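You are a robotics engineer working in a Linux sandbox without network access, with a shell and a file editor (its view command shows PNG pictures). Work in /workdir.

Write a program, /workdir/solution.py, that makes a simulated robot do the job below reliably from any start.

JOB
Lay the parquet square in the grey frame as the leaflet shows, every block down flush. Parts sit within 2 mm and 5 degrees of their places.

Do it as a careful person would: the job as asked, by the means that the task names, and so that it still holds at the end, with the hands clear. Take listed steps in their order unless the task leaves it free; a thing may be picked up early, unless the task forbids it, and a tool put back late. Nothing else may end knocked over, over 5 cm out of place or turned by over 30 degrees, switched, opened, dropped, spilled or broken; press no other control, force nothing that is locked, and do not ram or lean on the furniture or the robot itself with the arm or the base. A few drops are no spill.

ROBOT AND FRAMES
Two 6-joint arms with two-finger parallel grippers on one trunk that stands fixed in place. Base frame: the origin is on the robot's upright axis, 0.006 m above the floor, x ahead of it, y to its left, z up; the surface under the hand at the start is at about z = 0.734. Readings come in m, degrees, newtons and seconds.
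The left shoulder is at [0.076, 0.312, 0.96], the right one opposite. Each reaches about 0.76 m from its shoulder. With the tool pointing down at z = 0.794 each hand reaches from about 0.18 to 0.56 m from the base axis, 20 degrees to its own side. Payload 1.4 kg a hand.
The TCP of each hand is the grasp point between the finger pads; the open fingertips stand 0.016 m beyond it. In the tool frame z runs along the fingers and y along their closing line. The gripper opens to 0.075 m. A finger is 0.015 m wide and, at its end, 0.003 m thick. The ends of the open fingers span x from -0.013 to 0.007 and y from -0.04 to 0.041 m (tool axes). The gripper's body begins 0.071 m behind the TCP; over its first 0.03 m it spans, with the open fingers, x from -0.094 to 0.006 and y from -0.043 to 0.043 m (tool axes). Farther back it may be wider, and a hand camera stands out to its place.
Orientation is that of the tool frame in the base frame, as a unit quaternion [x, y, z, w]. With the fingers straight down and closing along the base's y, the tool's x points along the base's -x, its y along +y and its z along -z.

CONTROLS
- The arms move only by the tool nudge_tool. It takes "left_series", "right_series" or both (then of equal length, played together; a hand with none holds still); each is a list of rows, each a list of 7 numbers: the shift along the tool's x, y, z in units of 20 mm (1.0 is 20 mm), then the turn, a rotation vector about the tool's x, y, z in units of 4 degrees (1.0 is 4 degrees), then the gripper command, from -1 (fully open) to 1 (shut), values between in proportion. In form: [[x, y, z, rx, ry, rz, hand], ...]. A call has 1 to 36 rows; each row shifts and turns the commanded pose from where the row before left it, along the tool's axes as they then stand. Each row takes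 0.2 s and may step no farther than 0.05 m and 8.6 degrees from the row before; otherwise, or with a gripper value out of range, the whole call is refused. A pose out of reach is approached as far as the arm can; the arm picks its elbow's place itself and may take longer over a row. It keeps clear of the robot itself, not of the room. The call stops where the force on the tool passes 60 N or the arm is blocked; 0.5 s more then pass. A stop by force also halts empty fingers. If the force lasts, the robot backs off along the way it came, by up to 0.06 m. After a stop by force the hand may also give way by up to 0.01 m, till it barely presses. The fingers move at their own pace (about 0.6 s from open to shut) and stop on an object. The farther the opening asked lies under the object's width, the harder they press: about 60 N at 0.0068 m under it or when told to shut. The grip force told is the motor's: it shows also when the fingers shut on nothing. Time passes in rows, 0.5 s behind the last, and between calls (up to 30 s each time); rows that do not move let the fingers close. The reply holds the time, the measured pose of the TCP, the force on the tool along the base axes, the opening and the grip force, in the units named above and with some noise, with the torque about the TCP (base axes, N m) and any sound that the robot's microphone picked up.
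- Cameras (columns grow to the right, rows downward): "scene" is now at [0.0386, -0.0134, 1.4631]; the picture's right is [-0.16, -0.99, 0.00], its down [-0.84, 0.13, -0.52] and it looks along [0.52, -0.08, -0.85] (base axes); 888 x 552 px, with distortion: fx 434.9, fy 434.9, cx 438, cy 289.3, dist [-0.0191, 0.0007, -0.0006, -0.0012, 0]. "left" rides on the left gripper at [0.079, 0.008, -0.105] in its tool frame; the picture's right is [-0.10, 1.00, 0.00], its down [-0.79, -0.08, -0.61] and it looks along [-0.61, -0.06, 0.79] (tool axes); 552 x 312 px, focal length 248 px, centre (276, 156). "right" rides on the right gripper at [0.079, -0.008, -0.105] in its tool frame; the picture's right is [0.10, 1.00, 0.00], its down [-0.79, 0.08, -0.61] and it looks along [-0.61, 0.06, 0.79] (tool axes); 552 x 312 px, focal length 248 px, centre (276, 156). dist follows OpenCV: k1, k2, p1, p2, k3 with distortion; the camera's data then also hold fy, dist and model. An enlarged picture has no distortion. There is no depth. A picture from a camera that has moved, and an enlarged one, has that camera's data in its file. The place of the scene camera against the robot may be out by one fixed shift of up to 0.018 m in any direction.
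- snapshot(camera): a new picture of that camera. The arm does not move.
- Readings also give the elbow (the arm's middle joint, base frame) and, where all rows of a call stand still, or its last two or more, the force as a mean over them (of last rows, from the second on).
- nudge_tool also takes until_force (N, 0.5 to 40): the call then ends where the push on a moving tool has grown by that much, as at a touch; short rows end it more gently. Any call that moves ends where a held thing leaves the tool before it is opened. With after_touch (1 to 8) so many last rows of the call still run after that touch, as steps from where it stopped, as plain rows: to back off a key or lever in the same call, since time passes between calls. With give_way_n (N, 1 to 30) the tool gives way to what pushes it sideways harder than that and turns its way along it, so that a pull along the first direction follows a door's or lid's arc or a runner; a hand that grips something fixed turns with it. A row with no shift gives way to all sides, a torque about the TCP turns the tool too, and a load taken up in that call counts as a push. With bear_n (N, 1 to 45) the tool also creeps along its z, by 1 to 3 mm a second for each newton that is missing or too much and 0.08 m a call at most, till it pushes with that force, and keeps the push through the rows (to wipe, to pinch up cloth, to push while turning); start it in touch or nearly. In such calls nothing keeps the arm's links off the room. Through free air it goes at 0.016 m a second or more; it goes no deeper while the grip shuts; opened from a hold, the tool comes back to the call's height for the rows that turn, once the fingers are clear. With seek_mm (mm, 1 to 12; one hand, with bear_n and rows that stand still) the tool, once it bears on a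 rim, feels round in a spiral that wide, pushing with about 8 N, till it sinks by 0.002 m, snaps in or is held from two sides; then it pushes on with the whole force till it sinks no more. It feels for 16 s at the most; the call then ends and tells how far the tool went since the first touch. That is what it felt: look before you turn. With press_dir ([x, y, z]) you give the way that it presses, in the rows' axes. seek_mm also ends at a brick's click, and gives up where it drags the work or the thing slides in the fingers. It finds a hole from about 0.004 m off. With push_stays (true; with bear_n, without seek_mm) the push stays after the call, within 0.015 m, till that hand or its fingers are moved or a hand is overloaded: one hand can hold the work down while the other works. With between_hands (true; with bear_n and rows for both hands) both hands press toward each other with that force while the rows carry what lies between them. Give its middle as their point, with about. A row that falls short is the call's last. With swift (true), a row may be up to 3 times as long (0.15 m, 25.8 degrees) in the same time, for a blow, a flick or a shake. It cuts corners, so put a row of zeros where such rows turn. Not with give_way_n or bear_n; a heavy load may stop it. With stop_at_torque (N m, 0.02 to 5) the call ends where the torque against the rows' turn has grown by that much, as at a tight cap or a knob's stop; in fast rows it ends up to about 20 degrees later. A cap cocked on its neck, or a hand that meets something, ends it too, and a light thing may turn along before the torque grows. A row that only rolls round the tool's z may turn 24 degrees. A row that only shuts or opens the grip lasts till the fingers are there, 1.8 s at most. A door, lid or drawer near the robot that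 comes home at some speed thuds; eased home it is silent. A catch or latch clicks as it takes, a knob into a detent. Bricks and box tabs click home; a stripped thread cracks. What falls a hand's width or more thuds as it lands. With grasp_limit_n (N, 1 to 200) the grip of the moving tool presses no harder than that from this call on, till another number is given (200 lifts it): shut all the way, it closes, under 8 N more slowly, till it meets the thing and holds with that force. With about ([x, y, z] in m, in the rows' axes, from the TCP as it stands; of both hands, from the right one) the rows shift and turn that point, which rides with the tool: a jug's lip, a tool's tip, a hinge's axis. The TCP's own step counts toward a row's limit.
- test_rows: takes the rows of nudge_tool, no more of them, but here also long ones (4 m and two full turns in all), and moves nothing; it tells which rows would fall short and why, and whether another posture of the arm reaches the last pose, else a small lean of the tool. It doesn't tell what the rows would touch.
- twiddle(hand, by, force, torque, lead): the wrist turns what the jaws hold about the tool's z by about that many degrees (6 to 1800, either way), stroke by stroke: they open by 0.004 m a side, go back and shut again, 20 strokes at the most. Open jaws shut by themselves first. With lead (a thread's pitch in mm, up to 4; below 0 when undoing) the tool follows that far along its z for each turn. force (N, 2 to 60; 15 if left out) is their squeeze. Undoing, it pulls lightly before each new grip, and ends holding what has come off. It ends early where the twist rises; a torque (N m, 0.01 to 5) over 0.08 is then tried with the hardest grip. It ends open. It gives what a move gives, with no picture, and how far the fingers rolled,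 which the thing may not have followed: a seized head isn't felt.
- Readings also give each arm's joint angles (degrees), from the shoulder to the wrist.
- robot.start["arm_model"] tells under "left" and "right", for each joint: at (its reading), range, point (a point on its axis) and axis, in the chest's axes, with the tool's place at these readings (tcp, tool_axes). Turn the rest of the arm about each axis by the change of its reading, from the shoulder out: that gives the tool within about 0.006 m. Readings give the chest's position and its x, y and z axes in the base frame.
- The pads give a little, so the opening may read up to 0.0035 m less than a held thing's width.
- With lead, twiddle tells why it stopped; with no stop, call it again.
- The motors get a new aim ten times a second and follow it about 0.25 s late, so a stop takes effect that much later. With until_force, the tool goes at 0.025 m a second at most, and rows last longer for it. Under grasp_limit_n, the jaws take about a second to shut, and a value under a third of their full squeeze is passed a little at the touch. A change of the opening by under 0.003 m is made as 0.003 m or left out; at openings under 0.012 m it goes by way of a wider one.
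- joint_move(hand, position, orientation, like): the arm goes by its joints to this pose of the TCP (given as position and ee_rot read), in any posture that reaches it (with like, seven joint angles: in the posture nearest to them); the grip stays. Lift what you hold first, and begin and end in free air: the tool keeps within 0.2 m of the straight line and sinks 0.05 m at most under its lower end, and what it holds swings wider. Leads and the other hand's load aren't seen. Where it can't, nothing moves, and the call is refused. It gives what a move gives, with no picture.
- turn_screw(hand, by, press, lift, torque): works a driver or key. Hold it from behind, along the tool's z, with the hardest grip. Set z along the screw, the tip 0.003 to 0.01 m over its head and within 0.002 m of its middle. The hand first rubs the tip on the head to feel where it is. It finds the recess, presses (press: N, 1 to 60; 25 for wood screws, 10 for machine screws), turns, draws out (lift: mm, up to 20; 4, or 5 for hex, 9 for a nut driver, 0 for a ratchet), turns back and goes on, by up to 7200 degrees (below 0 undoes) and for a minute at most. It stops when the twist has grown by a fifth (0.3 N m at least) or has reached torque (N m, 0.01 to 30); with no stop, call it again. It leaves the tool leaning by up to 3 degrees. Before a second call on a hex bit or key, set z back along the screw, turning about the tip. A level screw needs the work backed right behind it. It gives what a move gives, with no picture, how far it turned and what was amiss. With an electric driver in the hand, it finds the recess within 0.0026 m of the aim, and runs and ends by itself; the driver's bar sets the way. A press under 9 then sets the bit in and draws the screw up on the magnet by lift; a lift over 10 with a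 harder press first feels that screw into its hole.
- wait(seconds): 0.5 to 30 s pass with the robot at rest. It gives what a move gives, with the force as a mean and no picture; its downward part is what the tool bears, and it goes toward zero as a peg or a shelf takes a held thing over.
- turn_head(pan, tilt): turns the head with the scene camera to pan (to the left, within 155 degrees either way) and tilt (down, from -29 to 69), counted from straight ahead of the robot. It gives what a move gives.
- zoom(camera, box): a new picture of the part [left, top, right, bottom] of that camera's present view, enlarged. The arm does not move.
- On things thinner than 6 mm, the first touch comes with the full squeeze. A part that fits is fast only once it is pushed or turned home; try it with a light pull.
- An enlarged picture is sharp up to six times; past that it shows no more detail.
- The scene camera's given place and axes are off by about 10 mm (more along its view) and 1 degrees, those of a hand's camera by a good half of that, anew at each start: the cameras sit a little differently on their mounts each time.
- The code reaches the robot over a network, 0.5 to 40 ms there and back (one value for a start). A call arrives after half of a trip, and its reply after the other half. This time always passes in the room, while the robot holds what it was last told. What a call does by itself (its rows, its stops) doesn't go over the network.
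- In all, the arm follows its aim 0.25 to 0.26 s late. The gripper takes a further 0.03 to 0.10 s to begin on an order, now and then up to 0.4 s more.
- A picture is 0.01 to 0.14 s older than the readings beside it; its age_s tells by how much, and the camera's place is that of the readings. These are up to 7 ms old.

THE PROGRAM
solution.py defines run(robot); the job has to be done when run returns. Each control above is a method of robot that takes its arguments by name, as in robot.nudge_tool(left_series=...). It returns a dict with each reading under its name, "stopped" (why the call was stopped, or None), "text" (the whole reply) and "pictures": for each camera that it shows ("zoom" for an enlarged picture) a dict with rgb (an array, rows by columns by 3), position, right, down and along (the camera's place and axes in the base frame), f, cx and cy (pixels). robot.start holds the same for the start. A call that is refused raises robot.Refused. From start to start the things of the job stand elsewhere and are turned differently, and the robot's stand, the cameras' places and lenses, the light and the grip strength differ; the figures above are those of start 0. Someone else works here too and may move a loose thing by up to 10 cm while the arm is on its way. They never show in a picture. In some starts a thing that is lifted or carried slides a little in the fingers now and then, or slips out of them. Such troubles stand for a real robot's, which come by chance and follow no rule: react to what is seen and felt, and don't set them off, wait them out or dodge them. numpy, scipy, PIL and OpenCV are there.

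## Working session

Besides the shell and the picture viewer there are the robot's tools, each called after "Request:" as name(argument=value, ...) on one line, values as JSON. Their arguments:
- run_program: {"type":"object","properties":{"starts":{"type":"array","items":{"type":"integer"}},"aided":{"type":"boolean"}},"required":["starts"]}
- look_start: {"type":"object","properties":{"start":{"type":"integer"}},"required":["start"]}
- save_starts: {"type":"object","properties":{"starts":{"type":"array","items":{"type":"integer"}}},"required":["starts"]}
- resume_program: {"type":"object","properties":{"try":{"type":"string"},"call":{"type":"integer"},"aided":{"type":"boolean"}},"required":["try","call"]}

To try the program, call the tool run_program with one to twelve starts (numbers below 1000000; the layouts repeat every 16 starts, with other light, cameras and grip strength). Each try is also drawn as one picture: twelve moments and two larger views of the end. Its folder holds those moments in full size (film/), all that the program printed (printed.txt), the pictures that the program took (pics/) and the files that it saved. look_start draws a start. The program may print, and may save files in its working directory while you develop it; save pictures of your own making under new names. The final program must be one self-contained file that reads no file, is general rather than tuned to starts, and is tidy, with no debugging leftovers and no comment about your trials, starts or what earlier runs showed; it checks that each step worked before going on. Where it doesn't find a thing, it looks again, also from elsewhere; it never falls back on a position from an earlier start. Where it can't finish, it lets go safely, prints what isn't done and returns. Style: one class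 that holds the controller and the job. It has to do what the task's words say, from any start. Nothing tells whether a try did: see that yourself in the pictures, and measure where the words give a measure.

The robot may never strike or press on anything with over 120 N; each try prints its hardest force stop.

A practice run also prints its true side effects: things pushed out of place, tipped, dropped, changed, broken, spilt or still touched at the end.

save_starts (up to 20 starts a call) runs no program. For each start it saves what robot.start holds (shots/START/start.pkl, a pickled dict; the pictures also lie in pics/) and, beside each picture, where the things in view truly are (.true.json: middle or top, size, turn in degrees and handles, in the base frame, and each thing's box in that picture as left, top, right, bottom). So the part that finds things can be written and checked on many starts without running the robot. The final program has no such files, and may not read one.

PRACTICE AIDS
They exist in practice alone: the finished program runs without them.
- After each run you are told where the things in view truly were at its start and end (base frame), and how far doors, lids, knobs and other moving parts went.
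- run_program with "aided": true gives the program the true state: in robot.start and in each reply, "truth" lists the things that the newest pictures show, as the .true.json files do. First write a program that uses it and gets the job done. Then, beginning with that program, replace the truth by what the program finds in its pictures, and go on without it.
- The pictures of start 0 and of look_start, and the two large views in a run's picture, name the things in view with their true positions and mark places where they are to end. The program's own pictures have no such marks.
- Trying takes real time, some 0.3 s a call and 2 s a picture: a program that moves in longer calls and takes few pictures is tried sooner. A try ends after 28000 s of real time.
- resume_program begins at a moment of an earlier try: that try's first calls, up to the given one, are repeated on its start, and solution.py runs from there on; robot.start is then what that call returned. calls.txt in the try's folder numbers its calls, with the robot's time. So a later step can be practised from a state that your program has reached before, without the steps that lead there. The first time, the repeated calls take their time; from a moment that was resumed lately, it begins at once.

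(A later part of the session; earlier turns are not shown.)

Request:
run_program(starts=[40,41,42,43,44,45,46,47,48,49,50,51])

```text
start 40: the program ran to its end; ended at 1031 s after 413 calls; force stops 0; side effects: none; picture: runs/035_start40/film.png
truly, at the start (base frame, m): oak border middle [0.475, -0.131, 0.756], turned 6.0 degrees; oak border middle [0.594, -0.205, 0.756], turned 3.0 degrees; oak border middle [0.525, -0.295, 0.756], turned 14.0 degrees; oak border middle [0.523, -0.377, 0.756], turned -179.0 degrees; walnut strip middle [0.461, 0.224, 0.756], turned 14.0 degrees; walnut strip middle [0.457, 0.367, 0.756], turned 9.0 degrees; walnut strip middle [0.48, 0.434, 0.756], turned 8.0 degrees; walnut strip middle [0.471, 0.475, 0.756], turned 15.0 degrees; maple block middle [0.236, 0.388, 0.756], turned -71.0 degrees; maple block middle [0.352, 0.272, 0.756], turned -110.0 degrees; maple block middle [0.258, 0.275, 0.756], turned 55.0 degrees; maple block middle [0.458, 0.542, 0.756], turned -32.0 degrees; cherry square middle [0.343, 0.453, 0.756], turned -177.0 degrees; blue tray middle [0.295, 0.741, 0.759], turned -82.0 degrees
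truly, at the end (base frame, m): oak border middle [0.458, 0.137, 0.768], turned -168.0 degrees; oak border middle [0.571, 0.063, 0.768], turned 102.0 degrees; oak border middle [0.497, -0.05, 0.768], turned 12.0 degrees; oak border middle [0.384, 0.024, 0.768], turned -78.0 degrees; walnut strip middle [0.414, 0.019, 0.768], turned -78.0 degrees; walnut strip middle [0.541, 0.067, 0.768], turned -78.0 degrees; walnut strip middle [0.501, -0.021, 0.768], turned 12.0 degrees; walnut strip middle [0.455, 0.107, 0.768], turned 12.0 degrees; maple block middle [0.435, 0.055, 0.768], turned -78.0 degrees; maple block middle [0.519, 0.032, 0.768], turned 102.0 degrees; maple block middle [0.488, 0.085, 0.768], turned -168.0 degrees; maple block middle [0.467, 0.002, 0.768], turned 12.0 degrees; cherry square middle [0.477, 0.043, 0.768], turned -169.0 degrees; blue tray middle [0.295, 0.741, 0.759], turned -82.0 degrees
The parquet square is laid.

start 41: the program ran to its end; ended at 1041 s after 425 calls; force stops 0; side effects: none; picture: runs/035_start41/film.png
truly, at the start (base frame, m): oak border middle [0.484, -0.131, 0.745], turned -169.0 degrees; oak border middle [0.43, -0.23, 0.745], turned 6.0 degrees; oak border middle [0.397, -0.294, 0.745], turned 3.0 degrees; oak border middle [0.393, -0.385, 0.745], turned 1.0 degrees; walnut strip middle [0.403, 0.212, 0.745], turned -6.0 degrees; walnut strip middle [0.646, 0.476, 0.745], turned 109.0 degrees; walnut strip middle [0.384, 0.426, 0.745], turned 7.0 degrees; walnut strip middle [0.455, 0.537, 0.745], turned 31.0 degrees; maple block middle [0.232, 0.057, 0.745], turned 178.0 degrees; maple block middle [0.229, 0.173, 0.745], turned 103.0 degrees; maple block middle [0.243, 0.518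, 0.745], turned -158.0 degrees; maple block middle [0.37, 0.317, 0.745], turned -162.0 degrees; cherry square middle [0.546, 0.323, 0.745], turned 179.0 degrees
truly, at the end (base frame, m): oak border middle [0.321, 0.042, 0.757], turned -87.0 degrees; oak border middle [0.512, 0.05, 0.757], turned 93.0 degrees; oak border middle [0.413, 0.141, 0.757], turned -177.0 degrees; oak border middle [0.421, -0.049, 0.757], turned 3.0 degrees; walnut strip middle [0.43, -0.021, 0.757], turned 3.0 degrees; walnut strip middle [0.35, 0.033, 0.757], turned 93.0 degrees; walnut strip middle [0.404, 0.113, 0.757], turned 3.0 degrees; walnut strip middle [0.484, 0.06, 0.757], turned -87.0 degrees; maple block middle [0.377, 0.064, 0.757], turned 93.0 degrees; maple block middle [0.456, 0.028, 0.757], turned -87.0 degrees; maple block middle [0.435, 0.086, 0.757], turned -177.0 degrees; maple block middle [0.401, 0.006, 0.757], turned -177.0 degrees; cherry square middle [0.417, 0.045, 0.757], turned -177.0 degrees; stripped gear middle [0.214, 0.827, 0.74], turned -57.0 degrees; blue tray middle [0.348, 0.764, 0.748], turned -91.0 degrees
The parquet square is laid.

start 42: the program ran to its end; ended at 1083 s after 454 calls; force stops 0; side effects: none; picture: runs/035_start42/film.png
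truly, at the start (base frame, m): oak border middle [0.444, -0.128, 0.751], turned -152.0 degrees; oak border middle [0.481, -0.214, 0.751], turned 8.0 degrees; oak border middle [0.479, -0.311, 0.751], turned -154.0 degrees; oak border middle [0.545, -0.374, 0.751], turned -166.0 degrees; walnut strip middle [0.47, 0.242, 0.751], turned -174.0 degrees; walnut strip middle [0.528, 0.4, 0.751], turned -8.0 degrees; walnut strip middle [0.464, 0.476, 0.751], turned 4.0 degrees; walnut strip middle [0.407, 0.513, 0.751], turned 14.0 degrees; maple block middle [0.327, 0.564, 0.751], turned -103.0 degrees; maple block middle [0.214, 0.244, 0.751], turned 149.0 degrees; maple block middle [0.262, 0.355, 0.751], turned -172.0 degrees; maple block middle [0.222, 0.464, 0.751], turned -83.0 degrees; cherry square middle [0.328, 0.209, 0.751], turned -140.0 degrees; leaflet middle [0.7, 0.136, 0.874], turned -77.0 degrees
truly, at the end (base frame, m): oak border middle [0.344, 0.036, 0.763], turned -75.0 degrees; oak border middle [0.462, -0.031, 0.763], turned 15.0 degrees; oak border middle [0.529, 0.086, 0.763], turned 105.0 degrees; oak border middle [0.412, 0.153, 0.763], turned -165.0 degrees; walnut strip middle [0.499, 0.088, 0.763], turned 105.0 degrees; walnut strip middle [0.464, -0.001, 0.763], turned 15.0 degrees; walnut strip middle [0.374, 0.034, 0.763], turned -75.0 degrees; walnut strip middle [0.409, 0.123, 0.763], turned 15.0 degrees; maple block middle [0.479, 0.052, 0.763], turned 105.0 degrees; maple block middle [0.445, 0.104, 0.763], turned 15.0 degrees; maple block middle [0.394, 0.068, 0.763], turned 105.0 degrees; maple block middle [0.428, 0.018, 0.763], turned -165.0 degrees; cherry square middle [0.436, 0.06, 0.763], turned -75.0 degrees; blue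 tray middle [0.216, 0.747, 0.754], turned -79.0 degrees
The parquet square is laid.

start 43: the program ran to its end; ended at 1263 s after 496 calls; force stops 0; side effects: none; picture: runs/035_start43/film.png
truly, at the start (base frame, m): oak border middle [0.479, -0.28, 0.752], turned 8.0 degrees; oak border middle [0.455, -0.364, 0.752], turned 1.0 degrees; oak border middle [0.512, -0.427, 0.752], turned -2.0 degrees; oak border middle [0.574, -0.52, 0.752], turned -8.0 degrees; walnut strip middle [0.51, 0.127, 0.752], turned -86.0 degrees; walnut strip middle [0.712, 0.234, 0.752], turned 9.0 degrees; walnut strip middle [0.55, 0.268, 0.752], turned -173.0 degrees; walnut strip middle [0.548, 0.352, 0.752], turned -10.0 degrees; maple block middle [0.517, 0.464, 0.752], turned 95.0 degrees; maple block middle [0.405, 0.233, 0.752], turned 27.0 degrees; maple block middle [0.422, 0.384, 0.752], turned -149.0 degrees; maple block middle [0.683, 0.128, 0.752], turned 20.0 degrees; cherry square middle [0.382, 0.077, 0.752], turned 57.0 degrees; stripped gear middle [0.392, 0.699, 0.747], turned -61.0 degrees; blue tray middle [0.521, 0.626, 0.755], turned -95.0 degrees
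truly, at the end (base frame, m): oak border middle [0.542, -0.19, 0.764], turned -1.0 degrees; oak border middle [0.447, -0.092, 0.764], turned -91.0 degrees; oak border middle [0.638, -0.095, 0.764], turned 89.0 degrees; oak border middle [0.545, 0.001, 0.764], turned 179.0 degrees; walnut strip middle [0.61, -0.085, 0.764], turned -91.0 degrees; walnut strip middle [0.552, -0.162, 0.764], turned 179.0 degrees; walnut strip middle [0.475, -0.102, 0.764], turned 89.0 degrees; walnut strip middle [0.534, -0.027, 0.764], turned -1.0 degrees; maple block middle [0.563, -0.055, 0.764], turned -1.0 degrees; maple block middle [0.504, -0.073, 0.764], turned -91.0 degrees; maple block middle [0.524, -0.133, 0.764], turned -1.0 degrees; maple block middle [0.581, -0.115, 0.764], turned 89.0 degrees; cherry square middle [0.542, -0.093, 0.764], turned 90.0 degrees; stripped gear middle [0.392, 0.699, 0.747], turned -61.0 degrees
The parquet square is laid.

start 44: the program ran to its end; ended at 1030 s after 410 calls; force stops 0; side effects: none; picture: runs/035_start44/film.png
truly, at the start (base frame, m): oak border middle [0.312, -0.293, 0.757], turned -20.0 degrees; oak border middle [0.345, -0.385, 0.757], turned -7.0 degrees; oak border middle [0.254, -0.435, 0.757], turned 170.0 degrees; oak border middle [0.3, -0.52, 0.757], turned 164.0 degrees; walnut strip middle [0.566, 0.156, 0.757], turned -150.0 degrees; walnut strip middle [0.485, 0.071, 0.757], turned -174.0 degrees; walnut strip middle [0.656, 0.352, 0.757], turned -99.0 degrees; walnut strip middle [0.522, 0.412, 0.757], turned 34.0 degrees; maple block middle [0.348, 0.196, 0.757], turned -127.0 degrees; maple block middle [0.348, 0.322, 0.757], turned -88.0 degrees; maple block middle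 [0.453, 0.248, 0.757], turned 74.0 degrees; maple block middle [0.27, 0.252, 0.757], turned 77.0 degrees; cherry square middle [0.279, 0.042, 0.757], turned -89.0 degrees; stripped gear middle [0.372, 0.683, 0.752], turned -68.0 degrees; blue tray middle [0.49, 0.595, 0.76], turned -102.0 degrees; leaflet middle [0.697, -0.278, 0.88], turned -90.0 degrees
truly, at the end (base frame, m): oak border middle [0.405, -0.217, 0.769], turned -8.0 degrees; oak border middle [0.513, -0.137, 0.769], turned 82.0 degrees; oak border middle [0.324, -0.108, 0.769], turned -98.0 degrees; oak border middle [0.433, -0.028, 0.769], turned 172.0 degrees; walnut strip middle [0.35, -0.123, 0.769], turned 82.0 degrees; walnut strip middle [0.487, -0.122, 0.769], turned -98.0 degrees; walnut strip middle [0.419, -0.191, 0.769], turned 172.0 degrees; walnut strip middle [0.42, -0.055, 0.769], turned -8.0 degrees; maple block middle [0.453, -0.148, 0.769], turned -98.0 degrees; maple block middle [0.383, -0.097, 0.769], turned -98.0 degrees; maple block middle [0.394, -0.159, 0.769], turned -9.0 degrees; maple block middle [0.444, -0.087, 0.769], turned 172.0 degrees; cherry square middle [0.418, -0.121, 0.769], turned -98.0 degrees; stripped gear middle [0.372, 0.683, 0.752], turned -68.0 degrees
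The parquet square is laid.

start 45: the program ran to its end; ended at 1391 s after 536 calls; force stops 0; side effects: none; picture: runs/035_start45/film.png
truly, at the start (base frame, m): oak border middle [0.446, -0.179, 0.742], turned 3.0 degrees; oak border middle [0.456, -0.246, 0.742], turned -2.0 degrees; oak border middle [0.446, -0.318, 0.742], turned -10.0 degrees; oak border middle [0.457, -0.4, 0.742], turned -4.0 degrees; walnut strip middle [0.444, 0.246, 0.742], turned 43.0 degrees; walnut strip middle [0.601, 0.203, 0.742], turned -69.0 degrees; walnut strip middle [0.571, 0.325, 0.742], turned 173.0 degrees; walnut strip middle [0.527, 0.512, 0.742], turned -61.0 degrees; maple block middle [0.287, 0.189, 0.742], turned 62.0 degrees; maple block middle [0.421, 0.573, 0.742], turned 81.0 degrees; maple block middle [0.338, 0.348, 0.742], turned 56.0 degrees; maple block middle [0.354, 0.514, 0.742], turned -82.0 degrees; cherry square middle [0.609, 0.456, 0.742], turned 18.0 degrees
truly, at the end (base frame, m): oak border middle [0.369, 0.02, 0.754], turned -92.0 degrees; oak border middle [0.462, -0.079, 0.754], turned -2.0 degrees; oak border middle [0.469, 0.112, 0.754], turned 178.0 degrees; oak border middle [0.56, 0.013, 0.754], turned 88.0 degrees; walnut strip middle [0.459, 0.084, 0.754], turned -2.0 degrees; walnut strip middle [0.532, 0.023, 0.754], turned -92.0 degrees; walnut strip middle [0.397, 0.009, 0.754], turned 88.0 degrees; walnut strip middle [0.473, -0.051, 0.754], turned -2.0 degrees; maple block middle [0.503, -0.005, 0.754], turned 88.0 degrees; maple block middle [0.446, -0.022, 0.754], turned -2.0 degrees; maple block middle [0.427, 0.038, 0.754], turned -92.0 degrees; maple block middle [0.486, 0.055,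 0.754], turned 178.0 degrees; cherry square middle [0.466, 0.015, 0.754], turned -2.0 degrees
The parquet square is laid.

start 46: the program ran to its end; ended at 1119 s after 430 calls; force stops 0; side effects: none; picture: runs/035_start46/film.png
truly, at the start (base frame, m): oak border middle [0.488, -0.199, 0.758], turned 9.0 degrees; oak border middle [0.409, -0.3, 0.758], turned 4.0 degrees; oak border middle [0.451, -0.373, 0.758], turned 14.0 degrees; oak border middle [0.602, -0.41, 0.758], turned 7.0 degrees; walnut strip middle [0.424, 0.241, 0.758], turned 13.0 degrees; walnut strip middle [0.237, 0.261, 0.758], turned 176.0 degrees; walnut strip middle [0.453, 0.175, 0.758], turned -16.0 degrees; walnut strip middle [0.395, 0.362, 0.758], turned 147.0 degrees; maple block middle [0.217, 0.08, 0.758], turned -19.0 degrees; maple block middle [0.324, 0.505, 0.758], turned 122.0 degrees; maple block middle [0.295, 0.133, 0.758], turned -76.0 degrees; maple block middle [0.257, 0.34, 0.758], turned -179.0 degrees; cherry square middle [0.256, -0.057, 0.758], turned -56.0 degrees; leaflet middle [0.707, 0.047, 0.881], turned -73.0 degrees
truly, at the end (base frame, m): oak border middle [0.527, -0.008, 0.77], turned 102.0 degrees; oak border middle [0.34, -0.047, 0.77], turned -78.0 degrees; oak border middle [0.453, -0.121, 0.77], turned 12.0 degrees; oak border middle [0.415, 0.066, 0.77], turned -168.0 degrees; walnut strip middle [0.411, 0.036, 0.77], turned 12.0 degrees; walnut strip middle [0.457, -0.092, 0.77], turned 12.0 degrees; walnut strip middle [0.497, -0.004, 0.77], turned -78.0 degrees; walnut strip middle [0.37, -0.051, 0.77], turned 102.0 degrees; maple block middle [0.476, -0.038, 0.77], turned -78.0 degrees; maple block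 middle [0.445, 0.015, 0.77], turned 12.0 degrees; maple block middle [0.391, -0.017, 0.77], turned -78.0 degrees; maple block middle [0.422, -0.069, 0.77], turned 12.0 degrees; cherry square middle [0.433, -0.027, 0.77], turned -168.0 degrees; blue tray middle [0.254, 0.67, 0.761], turned -82.0 degrees
The parquet square is laid.

start 47: the program ran to its end; ended at 1173 s after 468 calls; force stops 0; side effects: none; picture: runs/035_start47/film.png
truly, at the start (base frame, m): oak border middle [0.57, -0.232, 0.754], turned -9.0 degrees; oak border middle [0.366, -0.17, 0.754], turned 93.0 degrees; oak border middle [0.581, -0.387, 0.754], turned -6.0 degrees; oak border middle [0.622, -0.462, 0.754], turned 2.0 degrees; walnut strip middle [0.494, 0.195, 0.754], turned 2.0 degrees; walnut strip middle [0.574, 0.142, 0.754], turned -173.0 degrees; walnut strip middle [0.56, 0.291, 0.754], turned -156.0 degrees; walnut strip middle [0.631, 0.404, 0.754], turned 160.0 degrees; maple block middle [0.356, 0.334, 0.754], turned -105.0 degrees; maple block middle [0.343, 0.089, 0.754], turned 135.0 degrees; maple block middle [0.37, 0.203, 0.754], turned 50.0 degrees; maple block middle [0.482, 0.504, 0.754], turned -75.0 degrees; cherry square middle [0.415, 0.122, 0.754], turned -178.0 degrees; blue tray middle [0.47, 0.664, 0.757], turned -92.0 degrees; stripped gear middle [0.337, 0.729, 0.749], turned -58.0 degrees
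truly, at the end (base frame, m): oak border middle [0.537, -0.149, 0.766], turned 2.0 degrees; oak border middle [0.529, 0.042, 0.766], turned -178.0 degrees; oak border middle [0.628, -0.05, 0.766], turned 92.0 degrees; oak border middle [0.437, -0.058, 0.766], turned -88.0 degrees; walnut strip middle [0.6, -0.041, 0.766], turned -88.0 degrees; walnut strip middle [0.466, -0.065, 0.766], turned 92.0 degrees; walnut strip middle [0.521, 0.013, 0.766], turned -178.0 degrees; walnut strip middle [0.546, -0.12, 0.766], turned -178.0 degrees; maple block middle [0.493, -0.036, 0.766], turned 92.0 degrees; maple block middle [0.573, -0.071, 0.766], turned 92.0 degrees; maple block middle [0.516, -0.092, 0.766], turned 3.0 degrees; maple block middle [0.551, -0.014, 0.766], turned -178.0 degrees; cherry square middle [0.533, -0.053, 0.766], turned 92.0 degrees; stripped gear middle [0.337, 0.729, 0.749], turned -58.0 degrees
The parquet square is laid.

start 48: the program ran to its end; ended at 1086 s after 446 calls; force stops 0; side effects: none; picture: runs/035_start48/film.png
truly, at the start (base frame, m): oak border middle [0.346, -0.052, 0.744], turned 79.0 degrees; oak border middle [0.467, -0.265, 0.744], turned 4.0 degrees; oak border middle [0.44, -0.384, 0.744], turned -14.0 degrees; oak border middle [0.549, -0.488, 0.744], turned 173.0 degrees; walnut strip middle [0.659, 0.163, 0.744], turned -5.0 degrees; walnut strip middle [0.511, 0.104, 0.744], turned -2.0 degrees; walnut strip middle [0.586, 0.29, 0.744], turned -36.0 degrees; walnut strip middle [0.567, 0.423, 0.744], turned 124.0 degrees; maple block middle [0.381, 0.158, 0.744], turned 154.0 degrees; maple block middle [0.421, 0.431, 0.744], turned 12.0 degrees; maple block middle [0.679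, 0.38, 0.744], turned -158.0 degrees; maple block middle [0.454, 0.297, 0.744], turned 109.0 degrees; cherry square middle [0.509, 0.195, 0.744], turned 42.0 degrees; stripped gear middle [0.427, 0.746, 0.738], turned -65.0 degrees; blue tray middle [0.55, 0.666, 0.747], turned -99.0 degrees
truly, at the end (base frame, m): oak border middle [0.533, 0.04, 0.756], turned 175.0 degrees; oak border middle [0.62, -0.062, 0.756], turned 85.0 degrees; oak border middle [0.517, -0.15, 0.756], turned -5.0 degrees; oak border middle [0.429, -0.046, 0.756], turned -95.0 degrees; walnut strip middle [0.529, -0.123, 0.756], turned -5.0 degrees; walnut strip middle [0.593, -0.05, 0.756], turned -95.0 degrees; walnut strip middle [0.521, 0.013, 0.756], turned -5.0 degrees; walnut strip middle [0.457, -0.058, 0.756], turned 85.0 degrees; maple block middle [0.487, -0.032, 0.756], turned 85.0 degrees; maple block middle [0.548, -0.017, 0.756], turned -5.0 degrees; maple block middle [0.504, -0.092, 0.756], turned 175.0 degrees; maple block middle [0.562, -0.077, 0.756], turned 85.0 degrees; cherry square middle [0.526, -0.055, 0.756], turned 85.0 degrees
The parquet square is laid.

start 49: the program ran to its end; ended at 1333 s after 502 calls; force stops 0; side effects: none; picture: runs/035_start49/film.png
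truly, at the start (base frame, m): oak border middle [0.318, -0.191, 0.741], turned -79.0 degrees; oak border middle [0.409, -0.396, 0.741], turned 150.0 degrees; oak border middle [0.377, -0.506, 0.741], turned -10.0 degrees; oak border middle [0.426, -0.575, 0.741], turned 175.0 degrees; walnut strip middle [0.716, 0.029, 0.741], turned 171.0 degrees; walnut strip middle [0.659, 0.084, 0.741], turned -4.0 degrees; walnut strip middle [0.538, 0.353, 0.741], turned 115.0 degrees; walnut strip middle [0.717, 0.224, 0.741], turned -43.0 degrees; maple block middle [0.443, -0.014, 0.741], turned -73.0 degrees; maple block middle [0.529, 0.186, 0.741], turned 69.0 degrees; maple block middle [0.409, 0.096, 0.741], turned -25.0 degrees; maple block middle [0.402, 0.202, 0.741], turned -43.0 degrees; cherry square middle [0.619, -0.029, 0.741], turned 65.0 degrees; stripped gear middle [0.42, 0.593, 0.736], turned -66.0 degrees; blue tray middle [0.541, 0.509, 0.744], turned -100.0 degrees
truly, at the end (base frame, m): oak border middle [0.593, -0.221, 0.753], turned 84.0 degrees; oak border middle [0.403, -0.2, 0.753], turned -96.0 degrees; oak border middle [0.487, -0.306, 0.753], turned -6.0 degrees; oak border middle [0.509, -0.116, 0.753], turned 174.0 degrees; walnut strip middle [0.43, -0.213, 0.753], turned -96.0 degrees; walnut strip middle [0.566, -0.208, 0.753], turned 84.0 degrees; walnut strip middle [0.496, -0.143, 0.753], turned 174.0 degrees; walnut strip middle [0.501, -0.279, 0.753], turned -6.0 degrees; maple block middle [0.522, -0.174, 0.753], turned 174.0 degrees; maple block middle [0.535, -0.235, 0.753], turned -96.0 degrees; maple block middle [0.462, -0.187, 0.753], turned -97.0 degrees; maple block middle [0.474, -0.247, 0.753], turned 173.0 degrees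; cherry square middle [0.499, -0.21, 0.753], turned 84.0 degrees; stripped gear middle [0.42, 0.593, 0.736], turned -66.0 degrees
The parquet square is laid.

start 50: the program ran to its end; ended at 1182 s after 492 calls; force stops 0; side effects: none; picture: runs/035_start50/film.png
truly, at the start (base frame, m): oak border middle [0.457, -0.027, 0.755], turned 16.0 degrees; oak border middle [0.479, -0.108, 0.755], turned 19.0 degrees; oak border middle [0.587, -0.168, 0.755], turned 15.0 degrees; oak border middle [0.586, -0.251, 0.755], turned 20.0 degrees; walnut strip middle [0.583, 0.464, 0.755], turned -38.0 degrees; walnut strip middle [0.448, 0.722, 0.755], turned 93.0 degrees; walnut strip middle [0.461, 0.591, 0.755], turned 21.0 degrees; walnut strip middle [0.292, 0.574, 0.755], turned -102.0 degrees; maple block middle [0.245, 0.319, 0.755], turned -106.0 degrees; maple block middle [0.379, 0.343, 0.755], turned 14.0 degrees; maple block middle [0.349, 0.464, 0.755], turned -5.0 degrees; maple block middle [0.213, 0.457, 0.755], turned -114.0 degrees; cherry square middle [0.279, 0.141, 0.755], turned 165.0 degrees
truly, at the end (base frame, m): oak border middle [0.366, 0.132, 0.767], turned -75.0 degrees; oak border middle [0.481, 0.063, 0.767], turned 15.0 degrees; oak border middle [0.55, 0.18, 0.767], turned 105.0 degrees; oak border middle [0.434, 0.248, 0.767], turned -165.0 degrees; walnut strip middle [0.485, 0.093, 0.767], turned 15.0 degrees; walnut strip middle [0.521, 0.182, 0.767], turned -75.0 degrees; walnut strip middle [0.433, 0.218, 0.767], turned 15.0 degrees; walnut strip middle [0.396, 0.129, 0.767], turned 105.0 degrees; maple block middle [0.416, 0.164, 0.767], turned 105.0 degrees; maple block middle [0.449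, 0.113, 0.767], turned 15.0 degrees; maple block middle [0.467, 0.198, 0.767], turned 15.0 degrees; maple block middle [0.501, 0.146, 0.767], turned -75.0 degrees; cherry square middle [0.459, 0.154, 0.767], turned -75.0 degrees; blue tray middle [0.243, 0.843, 0.758], turned -79.0 degrees
The parquet square is laid.

start 51: the program ran to its end; ended at 1387 s after 557 calls; force stops 0; side effects: none; picture: runs/035_start51/film.png
truly, at the start (base frame, m): oak border middle [0.367, -0.355, 0.758], turned 169.0 degrees; oak border middle [0.407, -0.446, 0.758], turned -3.0 degrees; oak border middle [0.421, -0.512, 0.758], turned -8.0 degrees; oak border middle [0.312, -0.564, 0.758], turned -9.0 degrees; walnut strip middle [0.48, 0.103, 0.758], turned 156.0 degrees; walnut strip middle [0.644, 0.218, 0.758], turned 136.0 degrees; walnut strip middle [0.495, 0.176, 0.758], turned -2.0 degrees; walnut strip middle [0.416, 0.277, 0.758], turned 0.0 degrees; maple block middle [0.314, 0.008, 0.758], turned -164.0 degrees; maple block middle [0.334, 0.088, 0.758], turned -15.0 degrees; maple block middle [0.338, 0.364, 0.758], turned 4.0 degrees; maple block middle [0.344, 0.217, 0.758], turned -14.0 degrees; cherry square middle [0.604, 0.01, 0.758], turned 115.0 degrees; blue tray middle [0.491, 0.539, 0.761], turned -101.0 degrees; stripped gear middle [0.371, 0.624, 0.752], turned -67.0 degrees
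truly, at the end (base frame, m): oak border middle [0.449, -0.085, 0.77], turned 173.0 degrees; oak border middle [0.424, -0.275, 0.77], turned -7.0 degrees; oak border middle [0.531, -0.193, 0.77], turned 83.0 degrees; oak border middle [0.341, -0.169, 0.77], turned -97.0 degrees; walnut strip middle [0.436, -0.112, 0.77], turned 173.0 degrees; walnut strip middle [0.504, -0.179, 0.77], turned 83.0 degrees; walnut strip middle [0.368, -0.18, 0.77], turned -97.0 degrees; walnut strip middle [0.438, -0.248, 0.77], turned 173.0 degrees; maple block middle [0.412, -0.216, 0.77], turned 173.0 degrees; maple block middle [0.459, -0.144, 0.77], turned 173.0 degrees; maple block middle [0.472, -0.205, 0.77], turned 83.0 degrees; maple block middle [0.4, -0.157, 0.77], turned -97.0 degrees; cherry square middle [0.435, -0.181, 0.77], turned -7.0 degrees; stripped gear middle [0.371, 0.624, 0.752], turned -67.0 degrees
The parquet square is laid.
```

```bash
cd /workdir; cat tmp/ends.py; cat > tmp/ends035.txt <<'E'
40 458 137 571 63 497 -50 384 24 414 19 541 67 501 -21 455 107 435 55 519 32 488 85 467 2 477 43
41 321 42 512 50 413 141 421 -49 430 -21 350 33 404 113 484 60 377 64 456 28 435 86 401 6 417 45
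42 344 36 462 -31 529 86 412 153 499 88 464 -1 374 34 409 123 479 52 445 104 394 68 428 18 436 60
43 542 -190 447 -92 638 -95 545 1 610 -85 552 -162 475 -102 534 -27 563 -55 504 -73 524 -133 581 -115 542 -93
44 405 -217 513 -137 324 -108 433 -28 350 -123 487 -122 419 -191 420 -55 453 -148 383 -97 394 -159 444 -87 418 -121
45 369 20 462 -79 469 112 560 13 459 84 532 23 397 9 473 -51 503 -5 446 -22 427 38 486 55 466 15
46 527 -8 340 -47 453 -121 415 66 411 36 457 -92 497 -4 370 -51 476 -38 445 15 391 -17 422 -69 433 -27
47 537 -149 529 42 628 -50 437 -58 600 -41 466 -65 521 13 546 -120 493 -36 573 -71 516 -92 551 -14 533 -53
48 533 40 620 -62 517 -150 429 -46 529 -123 593 -50 521 13 457 -58 487 -32 548 -17 504 -92 562 -77 526 -55
49 593 -221 403 -200 487 -306 509 -116 430 -213 566 -208 496 -143 501 -279 522 -174 535 -235 462 -187 474 -247 499 -210
50 366 132 481 63 550 180 434 248 485 93 521 182 433 218 396 129 416 164 449 113 467 198 501 146 459 154
51 449 -85 424 -275 531 -193 341 -169 436 -112 504 -179 368 -180 438 -248 412 -216 459 -144 472 -205 400 -157 435 -181
E
python3 tmp/ends.py tmp/ends035.txt; python3 dev/brief.py runs/035_* | grep -E "==|NO:|trace|->|STOPPED|put_away|cherry \[|centre" | cut -c1-200
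```

```text
"""python3 tmp/ends.py FILE: offsets of the true end places from the pattern (frame taken from the oaks' cross positions)"""
import sys,numpy as np
from scipy.optimize import least_squares
P=[(0,95)]*4+[(-9.5,66.5)]*4+[(19,38)]*4+[(0,0)]
R=lambda a:np.array([[np.cos(a),-np.sin(a)],[np.sin(a),np.cos(a)]])
A=[]
for l in open(sys.argv[1]):
    v=np.array(l.split(),float); X=v[1:].reshape(13,2); c=X[:4].mean(0); d=X[0]-c; a=(np.arctan2(d[1],d[0])+np.pi/4)%(np.pi/2)-np.pi/4
    def off(q): return np.array([min(((x-q[:2])@R(q[2]+k*np.pi/2)-p for k in range(4 if any(p) else 1)),key=np.linalg.norm) for x,p in zip(X,P)])
    q=least_squares(lambda q:np.r_[(off(q)[:4]*(.5,1)).ravel(),(off(q)[4:8]*(.1,.5)).ravel()],np.r_[c,a]).x; o=off(q); A.append(o)
    print(int(v[0]),'c %.1f %.1f %.2f'%(*q[:2],np.degrees(q[2])),'max %.1f |'%np.linalg.norm(o,axis=1).max(),' '.join('%.1f,%.1f'%tuple(x) for x in o[4:]))
A=np.array(A)
for n,s in (('oak',slice(0,4)),('walnut',slice(4,8)),('maple',slice(8,12)),('cherry',slice(12,13))):
    B=A[:,s].reshape(-1,2); print(n,'mean',B.mean(0).round(2),'median',np.median(B,0).round(2),'sd',B.std(0).round(2),'radial max %.2f'%np.linalg.norm(B,axis=1).max())
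40 c 477.5 43.4 11.74 max 1.6 | -1.5,0.6 -0.7,0.5 -0.4,1.3 0.4,0.4 1.0,1.3 0.6,0.3 -0.3,0.6 -0.3,0.4 -0.6,-0.3
41 c 416.7 46.0 2.35 max 2.2 | -1.1,1.0 -0.7,0.7 -0.4,1.0 -1.7,1.3 0.6,0.9 0.6,0.6 1.0,1.2 -1.7,1.3 0.3,-1.0
42 c 436.6 60.9 15.13 max 1.7 | -0.3,0.8 -0.8,0.4 -0.2,1.0 -0.9,0.6 0.7,0.6 0.3,1.4 -1.1,1.3 0.5,1.2 -0.8,-0.7
43 c 542.7 -94.3 -0.95 max 2.0 | -0.9,0.7 -1.0,1.0 0.7,1.0 -0.3,0.7 0.7,1.6 1.7,1.0 -1.0,1.0 1.0,0.7 -0.7,1.3
44 c 418.6 -122.5 -8.63 max 1.8 | -1.3,1.2 -1.3,1.1 -1.2,1.1 0.8,0.5 1.0,-0.2 0.9,1.0 -0.2,1.8 0.8,0.9 -0.8,1.4
45 c 464.7 16.5 -2.14 max 2.1 | 1.3,0.7 0.5,0.5 -0.5,0.9 -1.3,0.7 1.1,1.1 -1.8,1.2 1.1,0.5 0.9,1.2 1.4,-1.5
46 c 433.6 -27.6 11.60 max 1.7 | 0.1,0.4 -0.5,1.2 -0.9,0.3 -0.6,0.5 -0.3,1.4 0.7,1.5 -0.0,1.6 0.7,0.2 -0.5,0.8
47 c 532.7 -53.6 2.36 max 1.6 | -0.3,1.3 0.8,0.6 0.6,0.5 -1.1,0.4 0.2,0.9 0.0,1.6 -0.8,-0.3 0.9,0.8 0.4,0.6
48 c 524.6 -54.8 -4.85 max 2.0 | -0.6,1.1 -1.1,1.2 0.2,0.8 0.6,0.6 0.5,1.4 1.1,1.6 -1.6,0.8 -0.0,1.1 1.4,-0.1
49 c 498.0 -210.9 -6.50 max 1.7 | -0.3,0.8 -1.1,0.8 -0.1,0.7 -1.2,0.8 0.7,1.4 0.8,1.5 0.7,0.4 0.7,0.6 0.9,1.0
50 c 458.1 155.6 14.41 max 1.9 | -1.0,0.9 -0.4,1.0 0.7,0.1 -0.9,0.2 -0.4,0.7 0.4,1.0 0.2,0.8 1.0,1.2 0.5,-1.8
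51 c 436.1 -180.1 -7.40 max 1.5 | 0.6,1.0 -0.3,0.6 0.8,1.1 -1.1,0.6 0.3,0.7 -1.0,0.8 1.1,0.8 -0.7,0.8 -1.0,-1.0
oak mean [-0.07  0.53] median [-0.05  0.53] sd [0.5  0.22] radial max 1.46
walnut mean [-0.41  0.78] median [-0.51  0.75] sd [0.74 0.3 ] radial max 2.19
maple mean [0.28 0.96] median [0.6 1. ] sd [0.81 0.46] radial max 2.15
cherry mean [ 0.04 -0.11] median [-0.09 -0.18] sd [0.84 1.07] radial max 2.02
== runs/035_start40 => 
cherry [-0.1 -0.5] 
== runs/035_start41 => 
223 relay  -> poke False
226 relay  -> poke False
228 relay   => NO:walnut0.01/0.01/0.04 NO:walnut0.01/0.01/0.02 trace walnut<125.6 382.0 7.2 y106.3 t0.0> add_block walnut <244.3 416.8 7.3 y108.8 t0.0>
248 relay  NO:walnut0.71/0.71 -> pick False => trace walnut<244.3 416.8 7.3 y-71.2 t0.0> add_block walnut <244.6 416.7 7.2 y108.8 t0.0> 0
255 relay  L0.00 | => NO:walnut0.77/0.77/0.77 NO:walnut0.74/0.74/0.74 trace walnut<-118.1 376.4 7.2 y-90.7 t0.0> add_block walnut <-118.9 375.5 7.2 y-90.9 t0.0> 0
cherry [ 0.6 -2.2] 
== runs/035_start42 => 
cherry [ 1.2 -1.3] 
408 centre l cherry@1,-1 c1 [-0. 0. -0.] TOP  => 
cherry [-0.4 -1. ] 
== runs/035_start43 => 
cherry [0.1 1. ] 
== runs/035_start44 => 
cherry [-0.3 0.9] 
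== runs/035_start45 => 
197 ->  
197 put_away  | => 
263 pick l walnut@95,312 c0 [5,180,23,0] L0.52 NO:walnut0.09/0.09
266 ->   => trace walnut<95.2 312.5 7.1 y175.5 t0.0> add_block walnut <168.7 375.6 7.3 y176.6 t0.0> 0
cherry [ 1.5 -1.6] 
492 centre r cherry@1,-1 c1 [-0. 0. -0.] TOP  => 
cherry [ 1.5 -1.6] 
503 centre r cherry@1,-1 c1 [-0. 0. -0.] TOP  => 
cherry [ 1.5 -1.6] 
514 centre r cherry@1,-1 c1 [-0. 0. -0.] TOP  => 
cherry [ 1.5 -1.6] 
== runs/035_start46 => 
130 pick r oak@-78,-262 c0 [-23,180,-12,0] L0.71 NO:oak0.15/0.15
133 ->   => trace oak<-78.5 -262.0 7.3 y172.7 t0.0> add_block oak <-76.5 -180.2 7.3 y167.7 t0.0> 0
cherry [-0. 0.9] 
== runs/035_start47 => 
cherry [0.2 0.7] 
== runs/035_start48 => 
335 lay l c2 STOPPED stopped in row 8 (left hand): the held thing left th -> travel False
336 ->   => trace maple<113.3 432.7 7.2 y-153.5 t0.0> add_block maple <111.2 443.7 7.2 y31.8 t0.0> 0
cherry [ 1.4 -1.2] 
400 centre r cherry@2,-1 c1 [-0. 0. -0.] TOP  => 
cherry [ 1.4 -0.1] 
== runs/035_start49 => 
47 lay r c4 STOPPED stopped in row 14 (right hand): the held thing left  -> travel False
49 ->   => trace oak<93.8 -1.2 19.0 y-89.7 t0.0> add_block oak <79.7 -0.1 19.1 y-88.9 t0.0> 0
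154 relay   => NO:walnut0.49/0.51/0.61 NO:walnut0.49/0.50/0.58 trace walnut<100.8 266.2 7.2 y177.6 t0.0> add_block walnut <162.5 263.3 7.2 y176.7 t0.0> 0
186 pick r walnut@-211,45 c0 [5,0,-12,0] L0.74 NO:walnut0.42/0.28
189 ->   => trace walnut<-211.1 45.2 7.2 y97.8 t0.0> add_block walnut <-175.4 110.8 7.2 y99.3 t0.0> 0
cherry [1.5 0.4] 
== runs/035_start50 => 
137 pick l oak@-47,-176 c0 [5,180,23,0] NO:oak0.29/0.24
140 ->   => trace oak<-46.9 -176.2 7.2 y-178.4 t0.1> add_block oak <-114.0 -211.0 7.3 y-178.3 t0.0> 0
cherry [ 1.3 -1.5] 
400 centre l cherry@1,-1 c1 [-0. 0. -0.] TOP  => 
cherry [ 1.2 -1.3] 
445 centre l cherry@1,-1 c1 [-0. 0. -0.] TOP  => 
cherry [ 1.2 -1.3] 
460 centre l cherry@1,-1 c1 [-0. 0. -0.] TOP  => 
cherry [ 1.2 -1.3] 
== runs/035_start51 => 
82 ->  
82 put_away  | => 
118 lay r c1 (0.7 0.2 27.3) (1.2 0.1 26.2) (0.1 -0.5 8.8) (-0.8 -0.9 23.) (-0.1 -0.8 8.8) (-1.5 -0.2 23.8) (1. -0.5 7.4) (2.8 -2.1 24.3) (0.5 -0.1 8.1) (-1.5 -0.7 22.6) NO:oak0.53/0.58/0.62
153 ->  
153 put_away  | => 
507 relay  -> pick False
cherry [-0.5 -1.2] 
```

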